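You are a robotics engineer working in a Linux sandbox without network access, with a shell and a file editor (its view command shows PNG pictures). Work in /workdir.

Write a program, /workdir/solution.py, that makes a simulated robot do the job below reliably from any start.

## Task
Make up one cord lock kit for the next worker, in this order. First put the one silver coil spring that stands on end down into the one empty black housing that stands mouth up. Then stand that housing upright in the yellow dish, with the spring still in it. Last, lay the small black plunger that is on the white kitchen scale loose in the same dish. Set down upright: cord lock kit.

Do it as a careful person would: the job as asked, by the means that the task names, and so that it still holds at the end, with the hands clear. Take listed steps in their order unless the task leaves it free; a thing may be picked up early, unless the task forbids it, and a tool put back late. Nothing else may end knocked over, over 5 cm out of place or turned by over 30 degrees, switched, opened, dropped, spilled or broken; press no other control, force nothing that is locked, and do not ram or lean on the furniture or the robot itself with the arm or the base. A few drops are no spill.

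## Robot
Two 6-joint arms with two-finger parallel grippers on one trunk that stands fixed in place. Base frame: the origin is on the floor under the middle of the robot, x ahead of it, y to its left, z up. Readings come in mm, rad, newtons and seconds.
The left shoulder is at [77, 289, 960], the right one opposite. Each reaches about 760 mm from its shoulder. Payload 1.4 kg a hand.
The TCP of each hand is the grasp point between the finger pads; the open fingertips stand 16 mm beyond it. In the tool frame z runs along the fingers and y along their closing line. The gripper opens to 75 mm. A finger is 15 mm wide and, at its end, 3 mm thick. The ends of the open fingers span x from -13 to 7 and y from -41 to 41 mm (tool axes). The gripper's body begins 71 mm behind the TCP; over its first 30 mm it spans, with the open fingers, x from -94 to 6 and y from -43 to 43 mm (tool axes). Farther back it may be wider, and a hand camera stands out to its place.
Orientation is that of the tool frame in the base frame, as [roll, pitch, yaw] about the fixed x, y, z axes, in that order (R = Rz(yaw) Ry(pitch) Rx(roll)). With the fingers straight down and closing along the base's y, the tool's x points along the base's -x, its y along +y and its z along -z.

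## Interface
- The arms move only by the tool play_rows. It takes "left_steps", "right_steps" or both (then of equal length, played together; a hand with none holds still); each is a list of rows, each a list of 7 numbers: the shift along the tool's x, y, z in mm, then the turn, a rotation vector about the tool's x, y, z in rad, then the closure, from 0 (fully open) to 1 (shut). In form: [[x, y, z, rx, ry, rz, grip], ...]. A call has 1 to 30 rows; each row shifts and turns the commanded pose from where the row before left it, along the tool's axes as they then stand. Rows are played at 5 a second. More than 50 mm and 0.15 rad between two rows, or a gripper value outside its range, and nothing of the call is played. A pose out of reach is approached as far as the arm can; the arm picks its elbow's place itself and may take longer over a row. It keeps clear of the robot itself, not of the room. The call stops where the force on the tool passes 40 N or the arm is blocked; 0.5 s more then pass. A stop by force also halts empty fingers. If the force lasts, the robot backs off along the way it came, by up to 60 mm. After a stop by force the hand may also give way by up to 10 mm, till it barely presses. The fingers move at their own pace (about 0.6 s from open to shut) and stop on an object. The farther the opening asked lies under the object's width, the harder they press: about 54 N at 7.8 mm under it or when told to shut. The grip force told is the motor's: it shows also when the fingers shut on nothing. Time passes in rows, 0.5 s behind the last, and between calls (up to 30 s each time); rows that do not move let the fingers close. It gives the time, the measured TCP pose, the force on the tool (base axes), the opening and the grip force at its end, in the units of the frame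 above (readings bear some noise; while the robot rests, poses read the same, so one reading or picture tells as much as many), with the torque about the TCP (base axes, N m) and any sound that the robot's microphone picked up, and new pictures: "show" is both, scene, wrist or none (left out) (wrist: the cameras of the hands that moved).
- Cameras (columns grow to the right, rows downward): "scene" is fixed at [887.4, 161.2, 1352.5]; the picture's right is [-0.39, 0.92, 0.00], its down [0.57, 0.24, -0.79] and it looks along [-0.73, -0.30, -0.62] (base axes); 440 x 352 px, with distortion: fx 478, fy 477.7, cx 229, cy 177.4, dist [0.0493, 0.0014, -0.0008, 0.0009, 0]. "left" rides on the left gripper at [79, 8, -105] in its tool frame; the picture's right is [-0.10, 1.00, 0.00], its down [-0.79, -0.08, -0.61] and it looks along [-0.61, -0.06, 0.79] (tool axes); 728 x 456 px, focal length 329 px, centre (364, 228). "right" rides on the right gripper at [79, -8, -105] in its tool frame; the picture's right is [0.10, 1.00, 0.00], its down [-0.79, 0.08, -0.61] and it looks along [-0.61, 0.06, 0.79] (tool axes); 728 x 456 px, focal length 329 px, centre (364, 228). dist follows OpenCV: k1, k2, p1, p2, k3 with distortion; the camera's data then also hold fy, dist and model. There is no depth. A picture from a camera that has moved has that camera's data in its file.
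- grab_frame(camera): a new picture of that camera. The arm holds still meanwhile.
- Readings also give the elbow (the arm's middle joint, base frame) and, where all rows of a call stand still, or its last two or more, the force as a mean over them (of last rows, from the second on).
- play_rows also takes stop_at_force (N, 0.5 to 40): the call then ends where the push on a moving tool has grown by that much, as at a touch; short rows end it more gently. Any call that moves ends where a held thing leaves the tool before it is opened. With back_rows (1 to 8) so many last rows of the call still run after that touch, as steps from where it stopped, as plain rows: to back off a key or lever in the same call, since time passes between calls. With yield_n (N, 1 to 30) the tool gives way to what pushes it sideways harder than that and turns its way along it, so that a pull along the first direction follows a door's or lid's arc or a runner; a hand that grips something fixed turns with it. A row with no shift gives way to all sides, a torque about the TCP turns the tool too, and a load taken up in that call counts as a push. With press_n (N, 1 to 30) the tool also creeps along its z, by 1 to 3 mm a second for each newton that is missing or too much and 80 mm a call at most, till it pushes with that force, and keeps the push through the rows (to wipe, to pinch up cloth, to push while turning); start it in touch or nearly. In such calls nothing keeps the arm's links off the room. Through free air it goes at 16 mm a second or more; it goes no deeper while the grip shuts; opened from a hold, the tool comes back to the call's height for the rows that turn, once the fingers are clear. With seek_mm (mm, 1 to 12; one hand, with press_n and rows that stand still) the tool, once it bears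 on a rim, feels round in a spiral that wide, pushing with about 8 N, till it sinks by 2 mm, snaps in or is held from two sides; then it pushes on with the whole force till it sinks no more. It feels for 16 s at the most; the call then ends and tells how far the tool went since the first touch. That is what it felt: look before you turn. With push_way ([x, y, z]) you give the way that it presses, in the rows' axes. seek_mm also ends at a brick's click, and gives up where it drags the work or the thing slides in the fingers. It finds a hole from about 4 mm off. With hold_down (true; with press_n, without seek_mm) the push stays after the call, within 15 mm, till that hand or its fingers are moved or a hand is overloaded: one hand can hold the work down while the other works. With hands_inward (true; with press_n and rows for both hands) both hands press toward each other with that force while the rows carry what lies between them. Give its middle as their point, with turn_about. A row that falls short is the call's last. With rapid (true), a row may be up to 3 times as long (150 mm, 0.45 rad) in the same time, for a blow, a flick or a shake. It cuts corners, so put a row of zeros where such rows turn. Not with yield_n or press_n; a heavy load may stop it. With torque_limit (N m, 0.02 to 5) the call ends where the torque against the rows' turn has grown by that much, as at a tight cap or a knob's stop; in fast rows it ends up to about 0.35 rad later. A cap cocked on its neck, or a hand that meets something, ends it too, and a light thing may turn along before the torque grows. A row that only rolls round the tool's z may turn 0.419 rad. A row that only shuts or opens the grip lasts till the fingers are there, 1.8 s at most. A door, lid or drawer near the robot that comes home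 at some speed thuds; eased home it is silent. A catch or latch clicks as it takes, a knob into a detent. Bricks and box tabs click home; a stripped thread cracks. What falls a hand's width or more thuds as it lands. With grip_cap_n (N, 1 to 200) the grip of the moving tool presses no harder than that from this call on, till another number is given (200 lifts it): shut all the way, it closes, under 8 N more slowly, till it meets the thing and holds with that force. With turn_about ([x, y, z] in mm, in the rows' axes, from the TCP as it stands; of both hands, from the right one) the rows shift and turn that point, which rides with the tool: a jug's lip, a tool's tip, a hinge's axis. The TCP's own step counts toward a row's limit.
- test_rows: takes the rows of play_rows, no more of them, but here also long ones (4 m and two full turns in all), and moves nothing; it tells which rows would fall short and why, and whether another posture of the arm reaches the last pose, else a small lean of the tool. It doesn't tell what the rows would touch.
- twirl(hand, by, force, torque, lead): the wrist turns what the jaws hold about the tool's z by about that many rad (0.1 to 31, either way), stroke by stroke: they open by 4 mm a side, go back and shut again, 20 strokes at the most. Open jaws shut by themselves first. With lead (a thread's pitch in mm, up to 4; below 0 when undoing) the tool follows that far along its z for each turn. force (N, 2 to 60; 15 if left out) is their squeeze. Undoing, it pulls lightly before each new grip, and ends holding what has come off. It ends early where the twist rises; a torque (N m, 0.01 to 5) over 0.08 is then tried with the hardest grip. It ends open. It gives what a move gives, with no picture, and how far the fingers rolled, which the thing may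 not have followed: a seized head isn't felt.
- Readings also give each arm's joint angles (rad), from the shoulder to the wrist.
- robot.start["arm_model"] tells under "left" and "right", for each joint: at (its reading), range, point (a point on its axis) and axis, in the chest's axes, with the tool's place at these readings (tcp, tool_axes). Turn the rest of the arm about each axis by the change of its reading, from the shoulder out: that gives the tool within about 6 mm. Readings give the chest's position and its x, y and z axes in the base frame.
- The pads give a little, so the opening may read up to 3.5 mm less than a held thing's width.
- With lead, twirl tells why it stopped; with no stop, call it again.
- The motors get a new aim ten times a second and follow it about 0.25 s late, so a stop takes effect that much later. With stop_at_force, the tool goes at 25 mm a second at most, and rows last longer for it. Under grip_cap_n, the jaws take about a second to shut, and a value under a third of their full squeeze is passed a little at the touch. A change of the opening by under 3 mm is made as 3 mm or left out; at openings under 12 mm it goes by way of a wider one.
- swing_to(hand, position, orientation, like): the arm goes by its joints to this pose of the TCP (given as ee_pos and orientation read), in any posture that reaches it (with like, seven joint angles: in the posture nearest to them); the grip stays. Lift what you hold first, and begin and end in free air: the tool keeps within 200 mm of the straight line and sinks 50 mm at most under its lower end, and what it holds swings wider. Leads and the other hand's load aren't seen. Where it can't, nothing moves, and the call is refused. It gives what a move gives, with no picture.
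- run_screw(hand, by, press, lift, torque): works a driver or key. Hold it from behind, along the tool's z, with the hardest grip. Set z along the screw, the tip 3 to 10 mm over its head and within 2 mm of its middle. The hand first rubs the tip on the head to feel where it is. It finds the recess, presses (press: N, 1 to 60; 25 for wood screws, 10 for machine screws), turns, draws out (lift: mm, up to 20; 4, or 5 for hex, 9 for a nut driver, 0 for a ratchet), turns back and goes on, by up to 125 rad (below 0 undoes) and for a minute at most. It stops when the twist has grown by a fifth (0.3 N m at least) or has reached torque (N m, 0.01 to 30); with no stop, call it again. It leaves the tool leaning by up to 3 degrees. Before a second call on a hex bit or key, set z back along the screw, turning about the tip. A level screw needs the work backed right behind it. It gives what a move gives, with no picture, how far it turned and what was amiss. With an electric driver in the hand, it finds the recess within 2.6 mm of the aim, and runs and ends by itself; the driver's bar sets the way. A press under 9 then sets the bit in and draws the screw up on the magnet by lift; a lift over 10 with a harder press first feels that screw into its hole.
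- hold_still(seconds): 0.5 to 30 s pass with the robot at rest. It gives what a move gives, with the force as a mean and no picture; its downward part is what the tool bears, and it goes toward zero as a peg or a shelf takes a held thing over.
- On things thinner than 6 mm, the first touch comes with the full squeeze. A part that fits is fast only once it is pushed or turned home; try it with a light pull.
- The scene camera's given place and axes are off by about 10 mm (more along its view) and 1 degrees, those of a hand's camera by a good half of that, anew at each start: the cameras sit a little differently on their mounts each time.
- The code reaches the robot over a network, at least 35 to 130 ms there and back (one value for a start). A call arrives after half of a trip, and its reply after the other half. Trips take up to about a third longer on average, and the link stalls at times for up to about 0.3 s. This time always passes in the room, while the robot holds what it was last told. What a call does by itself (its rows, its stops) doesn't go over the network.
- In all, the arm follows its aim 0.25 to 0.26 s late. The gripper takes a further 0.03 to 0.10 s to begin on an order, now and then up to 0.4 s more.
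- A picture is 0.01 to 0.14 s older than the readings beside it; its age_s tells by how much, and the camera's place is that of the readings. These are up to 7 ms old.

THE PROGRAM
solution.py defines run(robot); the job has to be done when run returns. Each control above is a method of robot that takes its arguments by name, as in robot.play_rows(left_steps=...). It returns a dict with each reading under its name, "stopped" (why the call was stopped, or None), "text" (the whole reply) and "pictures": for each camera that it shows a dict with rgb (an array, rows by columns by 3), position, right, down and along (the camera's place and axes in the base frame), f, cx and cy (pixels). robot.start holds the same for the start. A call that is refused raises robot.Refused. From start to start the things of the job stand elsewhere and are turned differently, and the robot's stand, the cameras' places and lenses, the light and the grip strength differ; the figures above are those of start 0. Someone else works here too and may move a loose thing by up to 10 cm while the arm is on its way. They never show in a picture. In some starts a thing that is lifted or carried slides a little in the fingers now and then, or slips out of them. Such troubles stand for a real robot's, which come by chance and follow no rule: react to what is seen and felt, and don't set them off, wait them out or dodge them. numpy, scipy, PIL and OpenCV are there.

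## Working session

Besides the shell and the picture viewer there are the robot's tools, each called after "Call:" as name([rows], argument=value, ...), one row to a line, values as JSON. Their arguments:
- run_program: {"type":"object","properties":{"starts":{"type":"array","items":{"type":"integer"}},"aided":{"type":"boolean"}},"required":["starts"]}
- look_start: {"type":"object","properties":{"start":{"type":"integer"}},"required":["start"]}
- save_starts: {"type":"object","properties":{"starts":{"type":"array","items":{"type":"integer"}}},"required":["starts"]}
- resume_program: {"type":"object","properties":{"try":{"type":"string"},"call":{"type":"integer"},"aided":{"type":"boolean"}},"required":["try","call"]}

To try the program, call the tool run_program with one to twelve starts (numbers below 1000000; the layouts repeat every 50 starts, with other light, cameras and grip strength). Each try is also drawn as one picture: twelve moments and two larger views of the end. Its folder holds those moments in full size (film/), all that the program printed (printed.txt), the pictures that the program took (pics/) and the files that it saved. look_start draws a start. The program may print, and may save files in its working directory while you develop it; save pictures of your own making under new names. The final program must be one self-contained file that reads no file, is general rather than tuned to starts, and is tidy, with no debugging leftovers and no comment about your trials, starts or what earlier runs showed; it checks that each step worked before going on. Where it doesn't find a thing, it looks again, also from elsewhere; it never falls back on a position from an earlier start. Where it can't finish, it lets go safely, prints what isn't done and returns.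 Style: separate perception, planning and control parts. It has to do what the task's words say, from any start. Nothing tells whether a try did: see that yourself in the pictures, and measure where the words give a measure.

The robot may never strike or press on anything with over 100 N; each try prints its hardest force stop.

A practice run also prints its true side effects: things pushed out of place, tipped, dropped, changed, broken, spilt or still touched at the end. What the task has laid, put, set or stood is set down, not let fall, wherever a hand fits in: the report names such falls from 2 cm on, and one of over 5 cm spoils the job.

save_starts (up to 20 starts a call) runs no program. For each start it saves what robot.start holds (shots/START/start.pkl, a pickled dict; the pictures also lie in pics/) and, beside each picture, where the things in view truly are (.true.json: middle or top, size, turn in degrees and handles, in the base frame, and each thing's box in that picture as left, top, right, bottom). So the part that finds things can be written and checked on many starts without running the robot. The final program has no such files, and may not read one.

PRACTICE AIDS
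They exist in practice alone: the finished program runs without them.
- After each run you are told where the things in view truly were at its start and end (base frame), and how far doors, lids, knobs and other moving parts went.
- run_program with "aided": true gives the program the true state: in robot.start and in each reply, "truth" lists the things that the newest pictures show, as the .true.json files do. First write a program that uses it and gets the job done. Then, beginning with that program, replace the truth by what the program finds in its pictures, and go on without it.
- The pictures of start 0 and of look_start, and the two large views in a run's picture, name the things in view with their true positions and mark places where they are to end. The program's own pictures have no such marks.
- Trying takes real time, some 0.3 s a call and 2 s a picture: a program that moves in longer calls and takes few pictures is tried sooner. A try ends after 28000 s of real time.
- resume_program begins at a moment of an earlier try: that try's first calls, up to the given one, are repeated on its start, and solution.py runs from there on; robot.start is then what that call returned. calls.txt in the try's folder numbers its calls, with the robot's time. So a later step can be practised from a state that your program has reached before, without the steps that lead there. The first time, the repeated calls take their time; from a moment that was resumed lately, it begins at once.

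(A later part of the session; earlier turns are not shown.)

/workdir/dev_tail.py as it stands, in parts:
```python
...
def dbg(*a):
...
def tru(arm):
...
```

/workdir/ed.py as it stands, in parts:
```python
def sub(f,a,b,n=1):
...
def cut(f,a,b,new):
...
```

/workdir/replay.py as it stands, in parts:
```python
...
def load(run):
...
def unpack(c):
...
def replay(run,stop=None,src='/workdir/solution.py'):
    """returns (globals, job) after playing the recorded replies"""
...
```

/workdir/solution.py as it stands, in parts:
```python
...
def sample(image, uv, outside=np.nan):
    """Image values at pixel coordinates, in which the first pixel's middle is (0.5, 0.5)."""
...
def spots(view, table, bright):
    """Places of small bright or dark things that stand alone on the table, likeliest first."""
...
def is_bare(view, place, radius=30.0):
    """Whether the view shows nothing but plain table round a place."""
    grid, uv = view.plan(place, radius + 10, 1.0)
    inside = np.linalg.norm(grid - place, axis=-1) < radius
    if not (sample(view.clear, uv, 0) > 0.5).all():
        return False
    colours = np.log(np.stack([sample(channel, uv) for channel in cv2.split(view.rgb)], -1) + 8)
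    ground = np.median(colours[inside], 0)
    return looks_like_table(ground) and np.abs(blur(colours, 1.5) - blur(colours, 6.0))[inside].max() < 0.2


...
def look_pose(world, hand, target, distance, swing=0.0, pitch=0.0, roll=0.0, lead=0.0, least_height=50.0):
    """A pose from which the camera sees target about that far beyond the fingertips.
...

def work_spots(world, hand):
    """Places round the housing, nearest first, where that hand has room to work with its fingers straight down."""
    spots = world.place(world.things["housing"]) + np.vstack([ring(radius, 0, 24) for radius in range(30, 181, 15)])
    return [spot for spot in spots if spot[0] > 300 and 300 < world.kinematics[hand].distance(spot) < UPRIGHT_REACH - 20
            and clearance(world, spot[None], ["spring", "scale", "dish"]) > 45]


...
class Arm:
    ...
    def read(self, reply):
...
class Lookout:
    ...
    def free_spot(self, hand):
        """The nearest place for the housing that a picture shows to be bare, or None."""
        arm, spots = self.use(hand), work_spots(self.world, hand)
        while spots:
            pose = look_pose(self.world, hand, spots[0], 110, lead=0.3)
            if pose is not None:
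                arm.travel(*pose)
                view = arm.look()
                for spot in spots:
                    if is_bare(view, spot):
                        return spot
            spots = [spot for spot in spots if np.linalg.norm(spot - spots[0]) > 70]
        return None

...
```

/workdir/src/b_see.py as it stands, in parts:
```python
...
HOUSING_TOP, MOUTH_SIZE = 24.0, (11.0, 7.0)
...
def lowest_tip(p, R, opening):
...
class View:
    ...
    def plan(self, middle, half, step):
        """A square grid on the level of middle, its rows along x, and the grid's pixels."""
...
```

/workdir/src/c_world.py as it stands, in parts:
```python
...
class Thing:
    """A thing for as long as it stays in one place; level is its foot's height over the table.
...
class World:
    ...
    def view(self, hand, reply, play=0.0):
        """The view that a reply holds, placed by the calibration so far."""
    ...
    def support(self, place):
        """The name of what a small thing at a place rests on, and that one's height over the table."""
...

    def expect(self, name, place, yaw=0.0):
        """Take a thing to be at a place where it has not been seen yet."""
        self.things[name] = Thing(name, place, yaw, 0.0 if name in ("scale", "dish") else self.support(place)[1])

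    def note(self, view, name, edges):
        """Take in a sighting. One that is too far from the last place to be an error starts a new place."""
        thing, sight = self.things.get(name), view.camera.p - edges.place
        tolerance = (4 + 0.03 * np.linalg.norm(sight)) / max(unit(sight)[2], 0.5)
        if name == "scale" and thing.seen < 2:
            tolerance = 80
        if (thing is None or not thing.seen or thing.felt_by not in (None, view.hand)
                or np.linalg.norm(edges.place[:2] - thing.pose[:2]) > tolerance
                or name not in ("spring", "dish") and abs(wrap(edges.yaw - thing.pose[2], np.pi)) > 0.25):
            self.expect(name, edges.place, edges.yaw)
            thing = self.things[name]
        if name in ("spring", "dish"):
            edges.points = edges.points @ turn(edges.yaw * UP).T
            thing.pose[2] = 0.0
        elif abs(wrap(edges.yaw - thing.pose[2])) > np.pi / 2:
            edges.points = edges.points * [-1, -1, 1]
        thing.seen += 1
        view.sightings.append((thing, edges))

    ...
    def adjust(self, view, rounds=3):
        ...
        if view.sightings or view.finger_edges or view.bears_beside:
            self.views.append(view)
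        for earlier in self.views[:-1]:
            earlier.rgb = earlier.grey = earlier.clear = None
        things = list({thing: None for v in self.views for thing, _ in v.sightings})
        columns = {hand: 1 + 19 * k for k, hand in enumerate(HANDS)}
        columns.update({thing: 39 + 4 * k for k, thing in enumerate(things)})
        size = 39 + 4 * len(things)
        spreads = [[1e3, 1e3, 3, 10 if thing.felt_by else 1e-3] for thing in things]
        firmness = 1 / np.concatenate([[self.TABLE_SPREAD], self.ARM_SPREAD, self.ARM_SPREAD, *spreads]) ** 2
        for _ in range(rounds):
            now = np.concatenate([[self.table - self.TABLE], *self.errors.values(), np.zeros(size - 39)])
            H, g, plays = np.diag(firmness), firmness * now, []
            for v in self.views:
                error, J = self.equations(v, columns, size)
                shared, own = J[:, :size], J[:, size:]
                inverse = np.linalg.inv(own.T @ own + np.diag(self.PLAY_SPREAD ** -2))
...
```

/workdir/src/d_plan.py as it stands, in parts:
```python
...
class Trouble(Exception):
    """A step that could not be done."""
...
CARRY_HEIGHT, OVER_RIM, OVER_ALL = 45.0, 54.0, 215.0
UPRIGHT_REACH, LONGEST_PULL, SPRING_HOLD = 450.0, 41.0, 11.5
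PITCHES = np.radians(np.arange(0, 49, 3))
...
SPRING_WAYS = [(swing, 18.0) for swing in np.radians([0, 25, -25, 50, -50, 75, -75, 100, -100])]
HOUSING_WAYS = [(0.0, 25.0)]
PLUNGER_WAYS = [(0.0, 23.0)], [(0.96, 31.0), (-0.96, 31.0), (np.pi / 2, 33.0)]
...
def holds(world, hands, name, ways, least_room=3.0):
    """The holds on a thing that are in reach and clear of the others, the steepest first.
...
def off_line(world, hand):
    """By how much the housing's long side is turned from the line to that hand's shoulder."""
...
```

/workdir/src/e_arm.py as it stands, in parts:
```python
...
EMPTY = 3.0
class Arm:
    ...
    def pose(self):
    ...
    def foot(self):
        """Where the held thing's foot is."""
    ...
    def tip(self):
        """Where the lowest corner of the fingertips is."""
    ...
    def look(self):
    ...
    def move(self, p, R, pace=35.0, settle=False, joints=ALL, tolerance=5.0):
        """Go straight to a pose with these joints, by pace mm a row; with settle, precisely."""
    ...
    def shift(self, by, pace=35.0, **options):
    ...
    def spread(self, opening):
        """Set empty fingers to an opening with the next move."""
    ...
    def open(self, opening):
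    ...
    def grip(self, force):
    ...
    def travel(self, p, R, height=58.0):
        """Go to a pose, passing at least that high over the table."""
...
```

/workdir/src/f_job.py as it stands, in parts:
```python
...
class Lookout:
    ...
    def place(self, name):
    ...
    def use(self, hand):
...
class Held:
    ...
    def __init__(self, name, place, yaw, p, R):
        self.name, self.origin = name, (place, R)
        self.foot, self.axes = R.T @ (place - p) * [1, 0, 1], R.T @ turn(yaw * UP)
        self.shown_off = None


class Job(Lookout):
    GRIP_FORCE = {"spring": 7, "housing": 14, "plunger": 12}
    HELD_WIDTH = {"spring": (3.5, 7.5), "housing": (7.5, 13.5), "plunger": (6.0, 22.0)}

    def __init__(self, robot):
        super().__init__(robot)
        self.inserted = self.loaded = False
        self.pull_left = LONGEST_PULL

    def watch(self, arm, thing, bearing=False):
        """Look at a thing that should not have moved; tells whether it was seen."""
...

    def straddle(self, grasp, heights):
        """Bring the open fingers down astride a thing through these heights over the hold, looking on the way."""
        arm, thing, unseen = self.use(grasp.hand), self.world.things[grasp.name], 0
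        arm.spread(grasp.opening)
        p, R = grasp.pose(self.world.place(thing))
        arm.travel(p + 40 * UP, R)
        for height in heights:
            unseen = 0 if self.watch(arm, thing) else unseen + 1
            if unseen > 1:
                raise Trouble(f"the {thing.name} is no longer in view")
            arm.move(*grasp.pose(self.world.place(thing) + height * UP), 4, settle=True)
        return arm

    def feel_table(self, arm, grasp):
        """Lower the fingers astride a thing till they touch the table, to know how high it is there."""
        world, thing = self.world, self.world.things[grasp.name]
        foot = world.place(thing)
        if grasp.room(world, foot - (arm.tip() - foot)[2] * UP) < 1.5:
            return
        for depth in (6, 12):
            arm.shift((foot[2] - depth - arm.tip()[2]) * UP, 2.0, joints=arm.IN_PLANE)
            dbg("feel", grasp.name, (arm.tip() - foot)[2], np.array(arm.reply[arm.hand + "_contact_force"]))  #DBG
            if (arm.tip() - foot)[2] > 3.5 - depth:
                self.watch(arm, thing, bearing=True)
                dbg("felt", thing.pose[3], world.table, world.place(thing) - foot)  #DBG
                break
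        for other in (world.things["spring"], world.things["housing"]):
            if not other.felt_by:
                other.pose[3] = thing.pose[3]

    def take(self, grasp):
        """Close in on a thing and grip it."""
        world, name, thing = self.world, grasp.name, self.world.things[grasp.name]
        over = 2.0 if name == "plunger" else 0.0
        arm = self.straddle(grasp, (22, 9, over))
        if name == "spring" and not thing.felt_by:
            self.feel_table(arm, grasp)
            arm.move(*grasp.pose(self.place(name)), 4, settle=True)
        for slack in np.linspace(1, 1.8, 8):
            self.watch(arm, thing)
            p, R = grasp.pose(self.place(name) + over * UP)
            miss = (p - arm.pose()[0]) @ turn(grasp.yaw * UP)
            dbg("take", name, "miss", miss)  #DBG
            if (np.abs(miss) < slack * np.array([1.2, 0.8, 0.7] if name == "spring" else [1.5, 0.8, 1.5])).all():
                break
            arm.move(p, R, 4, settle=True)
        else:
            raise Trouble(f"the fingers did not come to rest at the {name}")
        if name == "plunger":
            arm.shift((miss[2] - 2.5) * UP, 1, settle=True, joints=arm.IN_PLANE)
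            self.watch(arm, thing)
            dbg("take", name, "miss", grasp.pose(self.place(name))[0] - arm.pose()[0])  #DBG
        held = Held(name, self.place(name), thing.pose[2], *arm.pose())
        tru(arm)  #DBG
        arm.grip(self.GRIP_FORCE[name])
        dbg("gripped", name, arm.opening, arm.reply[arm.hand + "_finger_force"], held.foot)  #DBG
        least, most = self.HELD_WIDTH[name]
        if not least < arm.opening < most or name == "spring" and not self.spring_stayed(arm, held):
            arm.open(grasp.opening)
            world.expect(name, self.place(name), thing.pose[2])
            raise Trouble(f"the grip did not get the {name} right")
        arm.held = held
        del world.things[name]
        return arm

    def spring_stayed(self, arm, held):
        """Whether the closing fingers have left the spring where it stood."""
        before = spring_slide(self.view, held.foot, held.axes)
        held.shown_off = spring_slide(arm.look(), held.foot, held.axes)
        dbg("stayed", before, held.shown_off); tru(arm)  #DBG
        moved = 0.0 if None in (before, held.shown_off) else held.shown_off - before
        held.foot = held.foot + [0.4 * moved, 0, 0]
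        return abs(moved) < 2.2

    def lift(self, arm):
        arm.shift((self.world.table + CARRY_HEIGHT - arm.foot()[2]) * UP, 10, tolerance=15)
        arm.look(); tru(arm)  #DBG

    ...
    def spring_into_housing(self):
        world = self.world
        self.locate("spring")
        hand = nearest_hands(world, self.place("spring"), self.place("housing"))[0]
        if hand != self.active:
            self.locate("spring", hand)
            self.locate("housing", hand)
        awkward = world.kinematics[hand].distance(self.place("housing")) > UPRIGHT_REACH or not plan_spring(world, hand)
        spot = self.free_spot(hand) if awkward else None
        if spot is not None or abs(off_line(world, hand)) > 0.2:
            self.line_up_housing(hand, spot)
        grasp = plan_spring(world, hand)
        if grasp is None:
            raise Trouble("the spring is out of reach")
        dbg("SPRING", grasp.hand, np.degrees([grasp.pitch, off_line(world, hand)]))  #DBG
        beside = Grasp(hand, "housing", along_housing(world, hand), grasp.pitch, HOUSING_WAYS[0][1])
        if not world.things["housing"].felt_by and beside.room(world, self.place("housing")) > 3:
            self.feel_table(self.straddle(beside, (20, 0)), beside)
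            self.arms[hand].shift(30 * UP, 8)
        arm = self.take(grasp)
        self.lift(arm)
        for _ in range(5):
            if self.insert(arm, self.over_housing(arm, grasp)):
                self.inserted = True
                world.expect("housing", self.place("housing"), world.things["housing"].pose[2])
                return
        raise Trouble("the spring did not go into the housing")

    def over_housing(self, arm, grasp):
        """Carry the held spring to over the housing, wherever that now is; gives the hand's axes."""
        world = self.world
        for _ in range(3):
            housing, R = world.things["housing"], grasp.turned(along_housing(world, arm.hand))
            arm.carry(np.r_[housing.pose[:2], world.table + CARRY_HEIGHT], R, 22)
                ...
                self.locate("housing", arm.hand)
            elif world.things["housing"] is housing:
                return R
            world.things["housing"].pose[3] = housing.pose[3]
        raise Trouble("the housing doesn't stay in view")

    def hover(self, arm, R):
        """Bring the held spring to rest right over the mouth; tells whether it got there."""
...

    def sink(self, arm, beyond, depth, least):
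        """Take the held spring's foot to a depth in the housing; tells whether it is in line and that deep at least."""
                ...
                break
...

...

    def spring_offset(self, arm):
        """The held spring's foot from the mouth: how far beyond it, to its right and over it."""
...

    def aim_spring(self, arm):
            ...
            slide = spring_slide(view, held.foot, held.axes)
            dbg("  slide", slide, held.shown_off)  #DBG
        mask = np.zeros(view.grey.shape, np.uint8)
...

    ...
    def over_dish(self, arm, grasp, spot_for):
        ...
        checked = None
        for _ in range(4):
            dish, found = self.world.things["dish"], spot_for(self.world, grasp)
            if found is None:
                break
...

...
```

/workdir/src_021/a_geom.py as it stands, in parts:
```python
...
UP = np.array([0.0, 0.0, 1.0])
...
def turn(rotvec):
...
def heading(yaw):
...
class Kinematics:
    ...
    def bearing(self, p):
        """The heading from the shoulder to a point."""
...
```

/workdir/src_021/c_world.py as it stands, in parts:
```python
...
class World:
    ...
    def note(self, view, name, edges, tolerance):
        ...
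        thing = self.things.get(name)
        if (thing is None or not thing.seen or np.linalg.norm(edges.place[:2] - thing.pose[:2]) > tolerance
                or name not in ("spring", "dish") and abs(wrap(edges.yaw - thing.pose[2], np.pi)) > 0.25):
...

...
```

```bash
cd /workdir && grep -n "def insert" -A48 src_021/f_job.py; cat lg.sh ed.py build.py; ./lg.sh 025_start116 95 135 | cut -c1-220
```

```text
320:    def insert(self, arm, R):
321-        """Lower the held spring into the mouth and let go of it there; tells whether it went in."""
322-        housing = self.world.things["housing"]
323-        seen = housing.seen
324-        for hover in (12, 6, 6, 6, 6, 6):
325-            arm.carry(self.place("housing") + (HOUSING_TOP + hover) * UP, R, 4, settle=True)
326-            along, across, height = self.aim_spring(arm)
327-            if height < 9 and abs(along) < 1.0 and abs(across) < 1.2:
328-                break
329-        for _ in range(3):
330-            if abs(across) > 0.2:
331-                arm.sidestep(across)
332-                along, across, height = self.aim_spring(arm)
333-        for _ in range(3 if housing.seen > seen and abs(along) < 1.8 else 0):
334-            arm.shift(-(height + 5) * UP, 2.0, joints=arm.IN_PLANE)
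335-            along, across, height = self.aim_spring(arm)
336-            if height < -3.2 or abs(along) > 2.3:
337-                break
338-        for depth in (6.5, 6.5, 4.5) if height < -3.2 else ():
339-            arm.shift(-along * heading(arm.kinematics.bearing(arm.foot())) - (height + 8) * UP, 2.0,
340-                      settle=True, joints=arm.IN_PLANE)
341-            along, across, height = self.aim_spring(arm)
342-            if height < -depth and abs(along) < 1.8:
343-                arm.open(15)
344-                arm.look(); tru(arm)  #DBG
345-                arm.shift(30 * UP, 8)
346-                return True
347-        arm.shift((12 - height) * UP, 3)
348-        return False
349-
350-    def aim_spring(self, arm):
351-        """The mouth's offset from under the spring, along and across, and the spring's height over it."""
352-        world, view, held = self.world, arm.look(), arm.held
353-        if (arm.foot() - self.place("housing"))[2] > HOUSING_TOP + 3:
354-            slide = spring_slide(view, held.foot, held.axes)
355-            dbg("  slide", slide)  #DBG
356-            if slide is not None and abs(slide) > 2.8:
357-                slide = np.clip(slide, -held.slid, 7 - held.slid)
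358-                held.foot, held.slid = held.foot - slide * held.axes[:, 2], held.slid + slide
359-        mask = np.zeros(view.grey.shape, np.uint8)
360-        fill_hull(mask, view.tool_camera.project(held.foot + SHAPES["spring"] @ held.axes.T))
361-        clear = view.clear * (1 - cv2.dilate(mask, disc(3)))
362-        edges = trace_mouth(view, self.place("housing"), world.things["housing"].pose[2], clear)
363-        dbg("  mouth", None if edges is None else (edges.place - self.place("housing"), len(edges.points)))  #DBG
364-        if edges is not None:
365-            world.note(view, "housing", edges, 8)
366-        world.adjust(view)
367-        R = arm.pose()[1]
368-        miss = self.place("housing") + HOUSING_TOP * UP - arm.foot()
#!/bin/bash
# lg.sh run from to [pattern-to-drop]
awk -v a=$2 -v b=$3 '{n=substr($1,2,length($1)-2)+0; if(n>=a&&n<=b)print}' runs/$1/dbg.txt | grep -vE "${4:-  mv |cal }" | sed -E 's/ +/ /g; s/\.0([] ])/\1/g; s/ D\[[^]]*\] y[^ ]* t[^ ]*//; s/ P\[[^]]*\] y[^ ]* t90//' | cut -c1-170
def sub(f,a,b,n=1):
    f='/workdir/src/'+f+'.py';s=open(f).read(); assert a in s,(f,a); open(f,'w').write(s.replace(a,b,n))
def cut(f,a,b,new):
    f='/workdir/src/'+f+'.py';s=open(f).read(); i=s.index(a); j=s.index(b,i+1) if b else len(s); open(f,'w').write(s[:i]+new+s[j:])
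import sys,re
src=''.join(open(f'/workdir/src/{f}.py').read() for f in ('a_geom','b_see','b2_things','c_world','d_plan','e_arm','f_job'))
if 'final' in sys.argv: src=''.join(l for l in src.splitlines(True) if '#DBG' not in l and 'view.dbg' not in l)
else: src+=open('/workdir/dev_tail.py').read()
open('/workdir/solution.py','w').write(src)
[95] truth S[ 424 -118 804] y-66 t2 H[564 -19 762] y28 t0
[97] see housing [-0.8 1.7 0] 28 0.84 glint 0.40
[99] slide -1.34 -1.59
[99] mouth (array([ 1.3, -0.5, 0]), 34)
[99] aim [-1.7 -2.2 10.3]
[99] truth S[561 -18 793] y-62 t1 H[564 -19 762] y28 t0
[101] slide -1.34 -1.59
[101] mouth (array([-0.5, -0.9, -0]), 27)
[101] aim [ 0.5 -0.3 6]
[101] truth S[563 -19 789] y-62 t2 H[564 -19 762] y28 t0
[103] slide -1.35 -1.59
[103] mouth (array([ 0.0, 1.0, -0]), 21)
[103] aim [-0.7 -0.4 3.8]
[103] truth S[562 -19 786] y-62 t1 H[564 -19 762] y28 t0
[105] slide -1.34 -1.59
[105] mouth (array([ 0.2, -0.1, -0]), 32)
[105] aim [0.7 0.1 7]
[105] truth S[564 -19 790] y-61 t1 H[564 -19 762] y28 t0
[107] mouth None
[107] aim [ 0.1 0.5 -4.2]
[107] truth S[564 -19 779] y-61 t1 H[564 -19 762] y28 t0
[109] mouth None
[109] aim [-0.2 1.1 -9.1]
[109] truth S[563 -19 774] y-61 t1 H[564 -19 762] y28 t0
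[111] mouth None
[111] aim [ 1.2 0.8 -4.2]
[111] truth S[564 -19 779] y-61 t2 H[562 -20 762] y29 t0
[113] mouth None
[113] aim [ 0.6 -0.4 -8.9]
[113] truth S[564 -19 774] y-61 t6 H[563 -20 762] y29 t2
[115] mouth None
[115] aim [-0.3 0.7 -7.9]
[115] truth S[563 -19 775] y-61 t5 H[562 -20 762] y29 t0
[117] mouth None
[117] aim [ 3 0.6 -9.9]
[117] truth S[567 -17 773] y-61 t10 H[566 -18 762] y29 t5
[119] mouth None
[119] aim [-0.2 1.5 -5.7]
[119] truth S[564 -19 778] y-61 t11 H[564 -19 762] y29 t0
[121] mouth None
[121] aim [-2.1 0.8 -9.6]
[121] truth S[562 -20 774] y-61 t11 H[565 -19 762] y29 t2
[123] mouth None
[123] aim [-0.9 0.3 -6.9]
[123] truth S[564 -20 776] y-61 t11 H[565 -19 762] y29 t0
[125] mouth None
[125] aim [-0.4 0.5 -9.8]
[125] truth S[564 -18 774] y-61 t16 H[565 -18 762] y29 t0
[127] truth S[564 -19 761] y-65 t0 H[565 -18 762] y29 t0
[130] see housing [ 2.6 -0.7 0] 28 0.74 glint 1.94
[132] see housing [ 0.3 -0.2 0] 28 0.69 glint 2.37
[134] see housing [-2.4 2.6 0] 24 0.73 glint 1.54
```

```bash
cd /workdir && cp -r src src_028 && cat > p3.py <<'E'
from ed import *
sub('d_plan','SPRING_HOLD = 450.0, 41.0, 11.5','SPRING_HOLD = 450.0, 41.0, 9.5')
sub('f_job','"spring": 7, "housing": 14','"spring": 4, "housing": 14')
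sub('f_job','''        if not least < arm.opening < most or name == "spring" and not self.spring_stayed(arm, held):''','''        if not least < arm.opening < most:''')
cut('f_job','    def spring_stayed','    def lift','')
sub('f_job','''        self.shown_off = None
''','')
sub('f_job','dbg("  slide", slide, held.shown_off)','dbg("  slide", slide)')
cut('f_job','    def sink(self','    def spring_offset','''    def sink(self, arm, depth, settle=False):
        """Take the held spring's foot to a depth in the middle of the mouth; gives how far off and how deep it got."""
        along, _, height = self.spring_offset(arm)
        arm.shift(-along * heading(arm.kinematics.bearing(arm.foot())) - (height + depth) * UP, 2.0,
                  settle=settle, joints=arm.IN_PLANE)
        along, _, height = self.spring_offset(arm)
        dbg("sink", depth, settle, along, -height); arm.look(); tru(arm)  #DBG
        return abs(along), -height

    def insert(self, arm, R):
        """Lower the held spring into the mouth and let go of it over the bore; tells whether it got there."""
        if self.hover(arm, R):
            off, depth = self.sink(arm, 4.5)
            if off < 1.9 and 1.6 < depth < 2.8:
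                off, depth = self.sink(arm, 5.5)
            for slack in np.linspace(0.5, 1.3, 6) if off < 1.9 and depth > 2.8 else ():
                if off < slack and 3.5 < depth < 7.7:
                    arm.open(15)
                    arm.look(); tru(arm)  #DBG
                    arm.shift(30 * UP, 8)
                    return True
                off, depth = self.sink(arm, 5.8, settle=True)
        arm.shift((12 - self.spring_offset(arm)[2]) * UP, 3, joints=arm.IN_PLANE)
        return False

    def seat_spring(self, hand):
        """Pinch along the mouth just over its rim, till nothing is felt there: that rights a spring which has caught."""
        world, arm = self.world, self.arms[hand]
        grasp = next(holds(world, [hand], "housing", MOUTH_WAYS), None)
        if grasp is None:
            return
        world.expect("housing", self.place("housing"), world.things["housing"].pose[2])
        self.sight(arm, "housing")
        over = HOUSING_TOP + 2.5 - lowest_tip(*grasp.pose(np.zeros(3)), 0)[2]
        for _ in range(4):
            self.straddle(grasp, (over + 10, over), [3.0, 0.8, 1.0])
            arm.grip(self.GRIP_FORCE["spring"])
            width = arm.opening
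            dbg("PINCH", width, (arm.tip() - self.place("housing"))[2]); arm.look(); tru(arm)  #DBG
            arm.open(grasp.opening)
            if width < EMPTY:
                return
            over += 1.5 * (width > self.HELD_WIDTH["spring"][1])
        raise Trouble("the spring does not drop into the housing")

''')
cut('f_job','    def straddle','    def feel_table','''    def straddle(self, grasp, heights):
        """Bring the open fingers down astride a thing through these heights over the hold, looking on the way."""
        arm, thing, unseen = self.use(grasp.hand), self.world.things[grasp.name], 0
        arm.spread(grasp.opening)
        p, R = grasp.pose(self.world.place(thing))
        arm.travel(p + 40 * UP, R)
        for height in heights:
            unseen = 0 if self.watch(arm, thing) else unseen + 1
            if unseen > 1:
                raise Trouble(f"the {thing.name} is no longer in view")
            arm.move(*grasp.pose(self.world.place(thing) + height * UP), 4, settle=True)
        return arm

    def close_in(self, arm, grasp, height, within):
        """Bring the fingers to rest at a height over the hold, within so many mm along, across and up."""
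        thing = self.world.things[grasp.name]
        for slack in np.linspace(1, 1.8, 8):
            self.watch(arm, thing)
            p, R = grasp.pose(self.world.place(thing) + height * UP)
            miss = (p - arm.pose()[0]) @ turn(grasp.yaw * UP)
            dbg("take", grasp.name, "miss", miss)  #DBG
            if (np.abs(miss) < slack * np.array(within)).all():
                return
            arm.move(p, R, 4, settle=True)
        raise Trouble(f"the fingers did not come to rest at the {grasp.name}")

''')
cut('f_job','        for slack in np.linspace(1, 1.8, 8):\n            self.watch(arm, thing)\n            p, R = grasp.pose(self.place(name)','            self.watch(arm, thing)\n            dbg("take", name, "miss", grasp','''        self.close_in(arm, grasp, over, (1.2, 0.8, 0.7) if name == "spring" else (1.5, 0.8, 1.5))
        if name == "plunger":
            arm.shift((grasp.pose(self.place(name))[0][2] - arm.pose()[0][2] - 0.5) * UP, 1, settle=True, joints=arm.IN_PLANE)
''')
sub('f_job','''        for _ in range(4):
            self.straddle(grasp, (over + 10, over), [3.0, 0.8, 1.0])
''','''        self.straddle(grasp, (over + 10, over))
        for _ in range(4):
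            self.close_in(arm, grasp, over, (2.5, 0.7, 0.9))
''')
sub('f_job','''                self.inserted = True
                world.expect("housing", self.place("housing"), world.things["housing"].pose[2])
                return
''','''                self.inserted = True
                return self.seat_spring(hand)
''')
sub('f_job','''            elif world.things["housing"] is housing:
                return R
''','''            elif world.things["housing"] is housing:
                return R
            if abs(off_line(world, arm.hand)) > 0.4:
                raise Trouble("the housing has been turned")
''')
sub('d_plan','HOUSING_WAYS = [(0.0, 25.0)]','HOUSING_WAYS, MOUTH_WAYS = [(0.0, 25.0)], [(np.pi / 2, 26.0)]')
cut('c_world','    def expect(self','    def note','''    def expect(self, name, place, yaw=0.0):
        """Take a thing to be at a place where it has not been seen yet."""
        last = self.things.get(name)
        thing = self.things[name] = Thing(name, place, yaw, 0.0 if name in ("scale", "dish") else self.support(place)[1])
        if last and last.felt_by and np.linalg.norm(place[:2] - last.pose[:2]) < 20:
            thing.pose[3], thing.felt_by = last.pose[3], last.felt_by

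''')
sub('c_world','''        thing, sight = self.things.get(name), view.camera.p - edges.place
''','''        if name in self.things and self.things[name].felt_by not in (None, view.hand):
            del self.things[name]
        thing, sight = self.things.get(name), view.camera.p - edges.place
''')
sub('c_world','''        if (thing is None or not thing.seen or thing.felt_by not in (None, view.hand)
                or np.linalg.norm''','''        if (thing is None or not thing.seen or np.linalg.norm''')
sub('c_world','''        spreads = [[1e3, 1e3, 3, 10 if thing.felt_by else 1e-3] for thing in things]''','''        felt = [v.bears_beside for v in self.views]
        spreads = [[1e3, 1e3, 3, 10 if thing in felt else 1e-3] for thing in things]''')
E
python p3.py && sed -n '/def take/,/def lift/p' src/f_job.py; grep -n "free_spot\|TURN" runs/0{21,25}*_start*16/dbg.txt; ls runs | tail -30
```

```text
    def take(self, grasp):
        """Close in on a thing and grip it."""
        world, name, thing = self.world, grasp.name, self.world.things[grasp.name]
        over = 2.0 if name == "plunger" else 0.0
        arm = self.straddle(grasp, (22, 9, over))
        if name == "spring" and not thing.felt_by:
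            self.feel_table(arm, grasp)
            arm.move(*grasp.pose(self.place(name)), 4, settle=True)
        self.close_in(arm, grasp, over, (1.2, 0.8, 0.7) if name == "spring" else (1.5, 0.8, 1.5))
        if name == "plunger":
            arm.shift((grasp.pose(self.place(name))[0][2] - arm.pose()[0][2] - 0.5) * UP, 1, settle=True, joints=arm.IN_PLANE)
            self.watch(arm, thing)
            dbg("take", name, "miss", grasp.pose(self.place(name))[0] - arm.pose()[0])  #DBG
        held = Held(name, self.place(name), thing.pose[2], *arm.pose())
        tru(arm)  #DBG
        arm.grip(self.GRIP_FORCE[name])
        dbg("gripped", name, arm.opening, arm.reply[arm.hand + "_finger_force"], held.foot)  #DBG
        least, most = self.HELD_WIDTH[name]
        if not least < arm.opening < most:
            arm.open(grasp.opening)
            world.expect(name, self.place(name), thing.pose[2])
            raise Trouble(f"the grip did not get the {name} right")
        arm.held = held
        del world.things[name]
        return arm

    def lift(self, arm):
runs/021_start16/dbg.txt:31:[31] TURN right [ 48.0 -58.1] [412.8 -74.6 749.5]
runs/025_start116/dbg.txt:37:[37] TURN right [48.0 62.5] None
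022_start8
023_start16
023_start19
023_start2
023_start27
024_start17
025_start101
025_start108
025_start114
025_start116
025_start117
025_start119
025_start122
025_start127
026_start108
026_start116
026_start119
026_start122
027_start101
027_start108
027_start114
027_start116
027_start119
027_start122
028_start101
028_start108
028_start114
028_start116
028_start119
028_start122
```

```bash
cd /workdir && ./lg.sh 025_start116 18 40 "cal "; cat vw.py replay.py; python vw.py runs/025_start116 35 37 w=728 n=2
```

```text
[18] mv r 1 False lag [ 3.8 4.2 26.9 -16.1 5.4 4.9] miss [ 2.3 -0.2 5]
[20] mv r 14 False lag [ 0.4 8.2 -15.4 10.1 -3.4 -6.4] miss [-1.7 -0.5 -2.8]
[21] see housing NOT FOUND 0.10
[22] mv r 7 False lag [ 3.9 1.5 10.4 -6.4 -2.2 -8.4] miss [-0.4 0.7 -2.3]
[23] see housing NOT FOUND 0.29
[24] mv r 11 False lag [ 2.7 15.7 -10 1.8 -0.5 6] miss [-1.1 -0.8 1]
[25] see housing [ 20 -27.9 0] 89 0.79 glint 0.68
[26] mv r 3 False lag [ -3.1 8.2 2.6 -11 -8.2 -9.4] miss [ 0.3 -0.3 0.6]
[27] see housing [ 1.9 -1.9 0] 88 0.77 glint 1.32
[28] mv r 7 False lag [ 3.3 -6.3 19.3 -9.5 0.6 7.8] miss [ 0.5 -1 -2.5]
[29] see housing [-1.8 1.9 0] 90 0.78 glint 0.63
[30] mv r 5 False lag [ -6.6 -31.5 26.5 -3.6 -4 -10.1] miss [ 0.8 2 -4]
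[31] see spring [-29.4 -35.2 0] 0 0.39
[32] mv r 6 False lag [ 2.8 -23 21.7 -15 -1.5 -6.7] miss [ 0.6 1 -1.1]
[33] see spring [0.6 2 0] 0 0.12
[34] mv r 13 False lag [ -1.2 -11.2 4.8 -4.6 7.1 7.4] miss [-0.5 -0.5 -0.1]
[35] see spring [-1.5 -0.5 0] 0 0.25
[36] mv r 8 False lag [ 1.2 8.8 -9.1 5.5 -2.1 -6.3] miss [-0.6 0 -1.8]
[37] TURN right [48 62.5] None
[38] mv r 12 False lag [ -3.7 12.5 -0.4 4.7 -13.7 -10.6] miss [ 1.4 -1 1.6]
[39] mv r 1 False lag [-2.6 8.1 7.4 -1.6 -9.4 -8.4] miss [ 0.2 0.3 -1.7]
[40] see housing [ 3.3 0.1 -1.1] 90 0.68 glint 0.64
# usage: vw.py run calls... : crops around the fingertips
import sys
from replay import *
run=sys.argv[1]; calls=[int(a) for a in sys.argv[2:] if a.isdigit()]
opt=dict(a.split('=') for a in sys.argv[2:] if '=' in a)
w=int(opt.get('w',50));k=int(opt.get('k',3));n=int(opt.get('n',4));gam=float(opt.get('g',.6))
ims=[]
for i,h,r in views(run):
    if i in calls or (i+1 in calls and 0):
        p=r['pictures'][h]; rgb=p['rgb']
        cx,cy=int(opt.get('x',364)),int(opt.get('y',205))
        a=cv2.copyMakeBorder(rgb,400,400,400,400,0)[cy-w+400:cy+w+400,cx-w+400:cx+w+400]
        im=cv2.resize((255*(a[:,:,::-1]/255.)**gam).astype(np.uint8),None,fx=k,fy=k,interpolation=cv2.INTER_CUBIC)
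        cv2.putText(im,str(i),(2,14),0,.5,(0,255,255),1); ims.append(im)
while len(ims)%n: ims.append(0*ims[0])
cv2.imwrite('m.png',np.vstack([np.hstack(ims[i:i+n]) for i in range(0,len(ims),n)]))
import pickle,sys,cv2,numpy as np,subprocess
def load(run):
    S,R=pickle.load(open(run+'/rec.pkl','rb'))
    return S,R
def unpack(c):
    c=dict(c);c['pictures']={k:dict(p,rgb=cv2.imdecode(p['rgb'],1)) for k,p in c['pictures'].items()};return c
class End(BaseException): pass
class Fake:
    Refused=ValueError
    def __init__(s,run,stop=None): s.start,s.R=load(run);s.i=0;s.stop=stop
    def __getattr__(s,name):
        def call(**kw):
            if s.i>=len(s.R) or s.R[s.i][0]!=name or (s.stop and s.i>=s.stop): raise End()
            s.i+=1;return unpack(s.R[s.i-1][2])
        return call
def replay(run,stop=None,src='/workdir/solution.py'):
    """returns (globals, job) after playing the recorded replies"""
    G={};exec(compile(open(src).read(),'solution.py','exec'),G)
    jobs=[];J=G['Job'];init=J.__init__
    def ini(s,*a): jobs.append(s);init(s,*a)
    J.__init__=ini
    try: G['_main'](G['_Rec'](Fake(run,stop)))
    except End: pass
    return G,jobs[0]
def views(run):
    """(call number, hand, merged reply) of each picture"""
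    S,R=load(run);last=S
    for i,(n,kw,c) in enumerate(R):
        if n=='grab_frame': yield i+1,kw['camera'],{**last,**unpack(c)}
        else: last=c
```

```bash
cd /workdir && python vw.py runs/025_start116 37 w=364 k=1 n=1 y=228 g=0.8 && cat > t64.py <<'E'
from replay import *
G,job=replay('runs/025_start116',37,'runs/025_start116/solution.py')
W=job.world
print({k:W.place(t).round(0) for k,t in W.things.items()})
sp=G['work_spots'](W,'right');print(len(sp),np.array(sp).round(0))
E
python t64.py
```

```text
{'scale': array([596.0, 139.0, 749.0]), 'housing': array([574.0, -32.0, 749.0]), 'spring': array([ 439.0, -130.0,  749.0])}
3 [[414.0 -74.0 749.0]
 [394.0 -32.0 749.0]
 [400.0 -78.0 749.0]]
```

View /workdir/m.png

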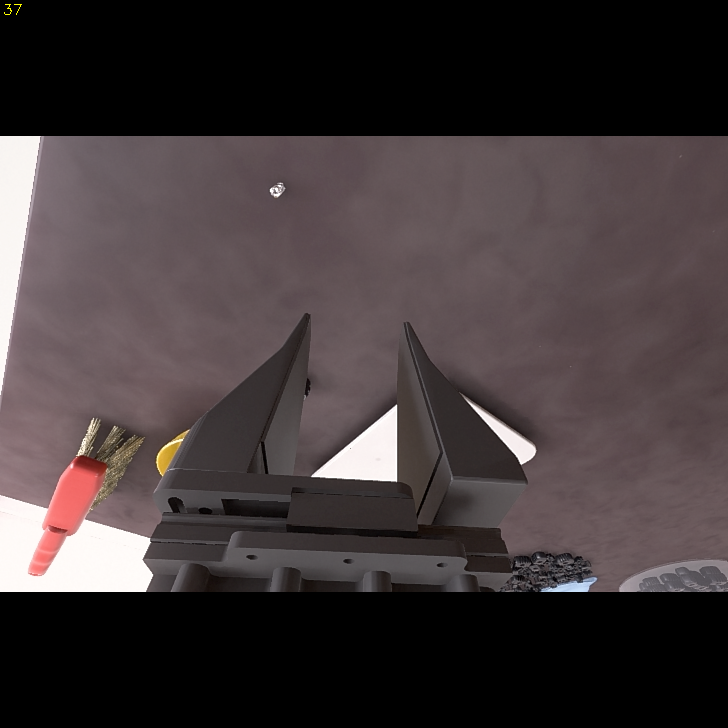

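```bash
cd /workdir && cat >> t64.py <<'E'
S,R=load('runs/025_start116')
r={**[c for n,k,c in R[:37] if n!='grab_frame'][-1],**unpack(R[36][2])}
view=W.view('right',r)
for place in sp:
    grid,uv=view.plan(place,40,1.0)
    inside=np.linalg.norm(grid-place,axis=-1)<30
    print((G['sample'](view.clear,uv,0)>0.5).mean(), uv.reshape(-1,2).min(0),uv.reshape(-1,2).max(0))
    colours=np.log(np.stack([G['sample'](c,uv) for c in cv2.split(view.rgb)],-1)+8)
    print(np.exp(np.median(colours[inside],0)),np.abs(G['blur'](colours,1.5)-G['blur'](colours,6.))[inside].max())
E
python t64.py
```

```text
{'scale': array([596.0, 139.0, 749.0]), 'housing': array([574.0, -32.0, 749.0]), 'spring': array([ 439.0, -130.0,  749.0])}
3 [[414.0 -74.0 749.0]
 [394.0 -32.0 749.0]
 [400.0 -78.0 749.0]]
0.9708885840573084 [288.4 -26.4] [451.5 152.7]
[86.4 71.7 74.2] nan
0.9981710105166895 [354.6  -5.0] [515.8 164.5]
[88.1 74.1 76.6] nan
0.8817253467459228 [294.3 -57.5] [464.0 136.0]
[nan nan nan] nan
```

```bash
cd /workdir && cat > p3.py <<'E'
from ed import *
sub('f_job','pose = look_pose(self.world, hand, spots[0], 110, lead=0.3)','pose = look_pose(self.world, hand, spots[0], 160, lead=0.22)')
sub('d_plan','range(30, 181, 15)','range(30, 256, 15)')
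sub('b2_things','''    inside = np.linalg.norm(grid - place, axis=-1) < radius
    if not (sample(view.clear, uv, 0) > 0.5).all():
        return False
    colours = np.log(np.stack([sample(channel, uv) for channel in cv2.split(view.rgb)], -1) + 8)
''','''    inside, around = (np.linalg.norm(grid - place, axis=-1) < radius + more for more in (0, 10))
    if not (sample(view.clear, uv[around], 0) > 0.5).all():
        return False
    colours = np.log(np.stack([sample(channel, uv, 0) for channel in cv2.split(view.rgb)], -1) + 8)
    colours[~around] = np.median(colours[inside], 0)
''')
E
python p3.py && python build.py && python -c "import ast;ast.parse(open('solution.py').read())"
```

```text
(no output)
```

Call:
run_program(starts=[120,121,124,126,128,129,130,116], aided=false)

```text
start 120: the program ran to its end; ended at 436 s after 207 calls; force stops 0; side effects: none; picture: runs/029_start120/film.png
truly, at the start (base frame, mm): coil spring middle [365.0, -75.0, 758.0], turned -72.0 degrees; housing pocket top [328.0, -21.0, 752.0], turned -9.0 degrees; cord lock housing with spring middle [328.0, -21.0, 762.0], turned -9.0 degrees; yellow dish top [594.0, -24.0, 757.0], turned 171.0 degrees; cord lock plunger middle [419.0, 120.0, 771.0], turned 90.0 degrees; kitchen scale middle [453.0, 150.0, 759.0], turned 90.0 degrees; kitchen scale tare button middle [539.0, 205.0, 769.0], slid to -0.0 (shut 0.0, open 2.0); bottle cap middle [653.0, 300.0, 940.0], turned 90.0 degrees; yellow parts dish middle [594.0, -24.0, 769.0], turned 171.0 degrees; green drinking bottle middle [653.0, 300.0, 849.0], turned 90.0 degrees; hand brush middle [753.0, -140.0, 789.0], turned 180.0 degrees
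truly, at the end (base frame, mm): coil spring middle [593.0, -42.0, 768.0], turned -60.0 degrees; housing pocket top [591.0, -43.0, 759.0], turned 26.0 degrees; cord lock housing with spring middle [591.0, -43.0, 769.0], turned 26.0 degrees; yellow dish top [594.0, -24.0, 757.0], turned 171.0 degrees; cord lock plunger middle [572.0, -22.0, 760.0], turned 94.0 degrees; kitchen scale middle [453.0, 150.0, 759.0], turned 90.0 degrees; bottle cap middle [653.0, 300.0, 940.0], turned 90.0 degrees; kitchen scale tare button middle [539.0, 205.0, 769.0], slid to -0.0 (shut 0.0, open 2.0); green drinking bottle middle [653.0, 300.0, 849.0], turned 90.0 degrees; cord lock housing middle [615.0, 527.0, 756.0], turned 79.0 degrees; cord lock plunger middle [606.0, 555.0, 753.0], turned 119.0 degrees; cord lock plunger middle [630.0, 509.0, 753.0], turned 169.0 degrees; cord lock housing middle [640.0, 490.0, 756.0], turned 119.0 degrees; cord lock plunger middle [624.0, 551.0, 759.0], turned -11.0 degrees; cord lock plunger middle [608.0, 576.0, 755.0], turned 146.0 degrees
truly, parts that move: kitchen scale tare button slides from 0 (shut) to 2 (open) mm: -0 at the start, -0 to -0 on the way, -0 at the end

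start 121: the program ran to its end; ended at 434 s after 216 calls; force stops 0; side effects: none; picture: runs/029_start121/film.png
truly, at the start (base frame, mm): coil spring middle [349.0, -201.0, 758.0], turned -158.0 degrees; housing pocket top [324.0, -156.0, 752.0], turned -38.0 degrees; cord lock housing with spring middle [324.0, -156.0, 762.0], turned -38.0 degrees; yellow dish top [630.0, -69.0, 757.0], turned -87.0 degrees; cord lock plunger middle [366.0, 44.0, 771.0], turned 90.0 degrees; kitchen scale middle [400.0, 74.0, 759.0], turned 90.0 degrees; kitchen scale tare button middle [486.0, 129.0, 769.0], slid to -0.0 (shut 0.0, open 2.0); hand brush middle [700.0, -216.0, 789.0], turned 180.0 degrees; bottle cap middle [600.0, 224.0, 940.0], turned 90.0 degrees; green drinking bottle middle [600.0, 224.0, 849.0], turned 90.0 degrees; yellow parts dish middle [630.0, -69.0, 769.0], turned -87.0 degrees
truly, at the end (base frame, mm): coil spring middle [624.0, -88.0, 768.0], turned -155.0 degrees; housing pocket top [625.0, -88.0, 759.0], turned 21.0 degrees; cord lock housing with spring middle [625.0, -88.0, 769.0], turned 21.0 degrees; yellow dish top [630.0, -69.0, 757.0], turned -87.0 degrees; cord lock plunger middle [603.0, -67.0, 760.0], turned 111.0 degrees; bottle cap middle [600.0, 224.0, 940.0], turned 90.0 degrees; green drinking bottle middle [600.0, 224.0, 849.0], turned 90.0 degrees; kitchen scale tare button middle [486.0, 129.0, 769.0], slid to -0.0 (shut 0.0, open 2.0); kitchen scale middle [400.0, 74.0, 759.0], turned 90.0 degrees; cord lock housing middle [615.0, 527.0, 756.0], turned 79.0 degrees; cord lock plunger middle [630.0, 509.0, 753.0], turned 169.0 degrees; cord lock housing middle [640.0, 490.0, 756.0], turned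 119.0 degrees; cord lock plunger middle [624.0, 551.0, 759.0], turned -11.0 degrees
truly, parts that move: kitchen scale tare button slides from 0 (shut) to 2 (open) mm: -0 at the start, -0 to -0 on the way, -0 at the end
214 the plunger was not found
Not done: the plunger was not found

start 124: the program ran to its end; ended at 464 s after 223 calls; force stops 0; side effects: none; picture: runs/029_start124/film.png
truly, at the start (base frame, mm): coil spring middle [391.0, -117.0, 758.0], turned 65.0 degrees; housing pocket top [442.0, -169.0, 752.0], turned -128.0 degrees; cord lock housing with spring middle [442.0, -169.0, 762.0], turned -128.0 degrees; yellow dish top [621.0, -52.0, 757.0], turned 75.0 degrees; cord lock plunger middle [416.0, 104.0, 771.0], turned 90.0 degrees; kitchen scale middle [450.0, 134.0, 759.0], turned 90.0 degrees; kitchen scale tare button middle [536.0, 189.0, 769.0], slid to -0.0 (shut 0.0, open 2.0); yellow parts dish middle [621.0, -52.0, 769.0], turned 75.0 degrees; bottle cap middle [650.0, 284.0, 940.0], turned 90.0 degrees; green drinking bottle middle [650.0, 284.0, 849.0], turned 90.0 degrees
truly, at the end (base frame, mm): coil spring middle [618.0, -67.0, 768.0], turned 66.0 degrees; housing pocket top [619.0, -67.0, 759.0], turned -156.0 degrees; cord lock housing with spring middle [619.0, -67.0, 769.0], turned -156.0 degrees; yellow dish top [621.0, -52.0, 757.0], turned 75.0 degrees; cord lock plunger middle [600.0, -46.0, 760.0], turned 114.0 degrees; kitchen scale middle [450.0, 134.0, 759.0], turned 90.0 degrees; bottle cap middle [650.0, 284.0, 940.0], turned 90.0 degrees; kitchen scale tare button middle [536.0, 189.0, 769.0], slid to -0.0 (shut 0.0, open 2.0); green drinking bottle middle [650.0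, 284.0, 849.0], turned 90.0 degrees
truly, parts that move: kitchen scale tare button slides from 0 (shut) to 2 (open) mm: -0 at the start, -0 to -0 on the way, -0 at the end

start 126: the program ran to its end; ended at 491 s after 245 calls; force stops 0; side effects: none; picture: runs/029_start126/film.png
truly, at the start (base frame, mm): coil spring middle [264.0, -192.0, 758.0], turned -118.0 degrees; housing pocket top [367.0, -187.0, 752.0], turned -145.0 degrees; cord lock housing with spring middle [367.0, -187.0, 762.0], turned -145.0 degrees; yellow dish top [536.0, -70.0, 757.0], turned 78.0 degrees; cord lock plunger middle [366.0, 73.0, 771.0], turned 90.0 degrees; kitchen scale middle [400.0, 103.0, 759.0], turned 90.0 degrees; kitchen scale tare button middle [486.0, 158.0, 769.0], slid to -0.0 (shut 0.0, open 2.0); yellow parts dish middle [536.0, -70.0, 769.0], turned 78.0 degrees; bottle cap middle [600.0, 253.0, 940.0], turned 90.0 degrees; hand brush middle [700.0, -187.0, 789.0], turned 180.0 degrees; green drinking bottle middle [600.0, 253.0, 849.0], turned 90.0 degrees
truly, at the end (base frame, mm): coil spring middle [536.0, -85.0, 768.0], turned -54.0 degrees; housing pocket top [536.0, -85.0, 759.0], turned -153.0 degrees; cord lock housing with spring middle [536.0, -85.0, 769.0], turned -153.0 degrees; yellow dish top [536.0, -70.0, 757.0], turned 78.0 degrees; cord lock plunger middle [524.0, -56.0, 760.0], turned 116.0 degrees; kitchen scale tare button middle [486.0, 158.0, 769.0], slid to -0.0 (shut 0.0, open 2.0); kitchen scale middle [400.0, 103.0, 759.0], turned 90.0 degrees
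truly, parts that move: kitchen scale tare button slides from 0 (shut) to 2 (open) mm: -0 at the start, -0 to -0 on the way, -0 at the end

start 128: the program ran to its end; ended at 552 s after 253 calls; force stops 0; side effects: none; picture: runs/029_start128/film.png
truly, at the start (base frame, mm): coil spring middle [283.0, -112.0, 758.0], turned -82.0 degrees; housing pocket top [397.0, 101.0, 752.0], turned -114.0 degrees; cord lock housing with spring middle [397.0, 101.0, 762.0], turned -114.0 degrees; yellow dish top [454.0, -76.0, 757.0], turned 23.0 degrees; cord lock plunger middle [366.0, 184.0, 771.0], turned 90.0 degrees; yellow parts dish middle [454.0, -76.0, 769.0], turned 23.0 degrees; kitchen scale middle [400.0, 214.0, 759.0], turned 90.0 degrees; kitchen scale tare button middle [486.0, 269.0, 769.0], slid to -0.0 (shut 0.0, open 2.0); bottle cap middle [600.0, 364.0, 940.0], turned 90.0 degrees; hand brush middle [700.0, -76.0, 789.0], turned 180.0 degrees; green drinking bottle middle [600.0, 364.0, 849.0], turned 90.0 degrees
truly, at the end (base frame, mm): housing pocket top [437.0, -79.0, 759.0], turned -44.0 degrees; cord lock housing with spring middle [437.0, -79.0, 769.0], turned -44.0 degrees; yellow dish top [454.0, -76.0, 757.0], turned 23.0 degrees; cord lock plunger middle [468.0, -96.0, 760.0], turned 138.0 degrees; kitchen scale middle [400.0, 214.0, 759.0], turned 90.0 degrees; kitchen scale tare button middle [486.0, 269.0, 769.0], slid to -0.0 (shut 0.0, open 2.0); yellow parts dish middle [454.0, -76.0, 769.0], turned 23.0 degrees
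truly, parts that move: kitchen scale tare button slides from 0 (shut) to 2 (open) mm: -0 at the start, -0 to -0 on the way, -0 at the end
43 the housing is no longer where it was

start 129: the program ran to its end; ended at 401 s after 199 calls; force stops 0; side effects: none; picture: runs/029_start129/film.png
truly, at the start (base frame, mm): coil spring middle [283.0, -247.0, 758.0], turned 161.0 degrees; housing pocket top [416.0, -114.0, 752.0], turned -56.0 degrees; cord lock housing with spring middle [416.0, -114.0, 762.0], turned -56.0 degrees; yellow dish top [627.0, -71.0, 757.0], turned -130.0 degrees; cord lock plunger middle [378.0, 70.0, 771.0], turned 90.0 degrees; kitchen scale middle [412.0, 100.0, 759.0], turned 90.0 degrees; kitchen scale tare button middle [498.0, 155.0, 769.0], slid to -0.0 (shut 0.0, open 2.0); green drinking bottle middle [612.0, 250.0, 849.0], turned 90.0 degrees; hand brush middle [712.0, -190.0, 789.0], turned 180.0 degrees; yellow parts dish middle [627.0, -71.0, 769.0], turned -130.0 degrees
truly, at the end (base frame, mm): housing pocket top [634.0, -87.0, 767.0], turned -152.0 degrees; cord lock housing with spring middle [642.0, -82.0, 767.0], turned -152.0 degrees; yellow dish top [627.0, -71.0, 757.0], turned -130.0 degrees; cord lock plunger middle [378.0, 70.0, 771.0], turned 90.0 degrees; kitchen scale tare button middle [498.0, 155.0, 769.0], slid to -0.0 (shut 0.0, open 2.0); kitchen scale middle [412.0, 100.0, 759.0], turned 90.0 degrees; green drinking bottle middle [612.0, 250.0, 849.0], turned 90.0 degrees
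truly, parts that move: kitchen scale tare button slides from 0 (shut) to 2 (open) mm: -0 at the start, -0 to -0 on the way, -0 at the end
197 the housing was not found
Not done: the housing was not found

start 130: the program ran to its end; ended at 437 s after 205 calls; force stops 0; side effects: none; picture: runs/029_start130/film.png
truly, at the start (base frame, mm): coil spring middle [360.0, -17.0, 758.0], turned -111.0 degrees; housing pocket top [384.0, 80.0, 752.0], turned 79.0 degrees; cord lock housing with spring middle [384.0, 80.0, 762.0], turned 79.0 degrees; yellow dish top [559.0, 12.0, 757.0], turned -97.0 degrees; cord lock plunger middle [495.0, 170.0, 771.0], turned 90.0 degrees; yellow parts dish middle [559.0, 12.0, 769.0], turned -97.0 degrees; kitchen scale middle [529.0, 200.0, 759.0], turned 90.0 degrees; kitchen scale tare button middle [615.0, 255.0, 769.0], slid to -0.0 (shut 0.0, open 2.0)
truly, at the end (base frame, mm): housing pocket top [545.0, 6.0, 759.0], turned 149.0 degrees; cord lock housing with spring middle [545.0, 6.0, 769.0], turned 149.0 degrees; yellow dish top [559.0, 12.0, 757.0], turned -97.0 degrees; cord lock plunger middle [554.0, 34.0, 760.0], turned 59.0 degrees; kitchen scale middle [529.0, 200.0, 759.0], turned 90.0 degrees; kitchen scale tare button middle [615.0, 255.0, 769.0], slid to -0.0 (shut 0.0, open 2.0)
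truly, parts that move: kitchen scale tare button slides from 0 (shut) to 2 (open) mm: -0 at the start, -0 to -0 on the way, -0 at the end

start 116: the program ran to its end; ended at 595 s after 274 calls; force stops 0; side effects: none; picture: runs/029_start116/film.png
truly, at the start (base frame, mm): coil spring middle [426.0, -119.0, 758.0], turned -59.0 degrees; housing pocket top [559.0, -20.0, 752.0], turned 90.0 degrees; cord lock housing with spring middle [559.0, -20.0, 762.0], turned 90.0 degrees; yellow dish top [702.0, -33.0, 757.0], turned -79.0 degrees; cord lock plunger middle [545.0, 120.0, 771.0], turned 90.0 degrees; kitchen scale middle [579.0, 150.0, 759.0], turned 90.0 degrees; kitchen scale tare button middle [665.0, 205.0, 769.0], slid to -0.0 (shut 0.0, open 2.0)
truly, at the end (base frame, mm): housing pocket top [667.0, -65.0, 759.0], turned 21.0 degrees; cord lock housing with spring middle [667.0, -65.0, 769.0], turned 21.0 degrees; yellow dish top [673.0, -45.0, 757.0], turned -79.0 degrees; cord lock plunger middle [660.0, -35.0, 760.0], turned 53.0 degrees; cord lock housing middle [615.0, 527.0, 756.0], turned 79.0 degrees; cord lock plunger middle [606.0, 556.0, 753.0], turned 119.0 degrees; cord lock plunger middle [630.0, 509.0, 753.0], turned 169.0 degrees; cord lock housing middle [640.0, 490.0, 756.0], turned 119.0 degrees; kitchen scale middle [579.0, 150.0, 759.0], turned 90.0 degrees; cord lock plunger middle [624.0, 551.0, 759.0], turned -11.0 degrees; cord lock plunger middle [608.0, 576.0, 755.0], turned 146.0 degrees; cord lock plunger middle [639.0, 539.0, 759.0], turned -151.0 degrees; cord lock plunger middle [643.0, 521.0, 753.0], turned 29.0 degrees; cord lock plunger middle [627.0, 568.0, 753.0], turned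 -99.0 degrees; cord lock housing middle [665.0, 480.0, 756.0], turned 46.0 degrees
truly, parts that move: kitchen scale tare button slides from 0 (shut) to 2 (open) mm: -0 at the start, -0 to -0 on the way, -0 at the end
```

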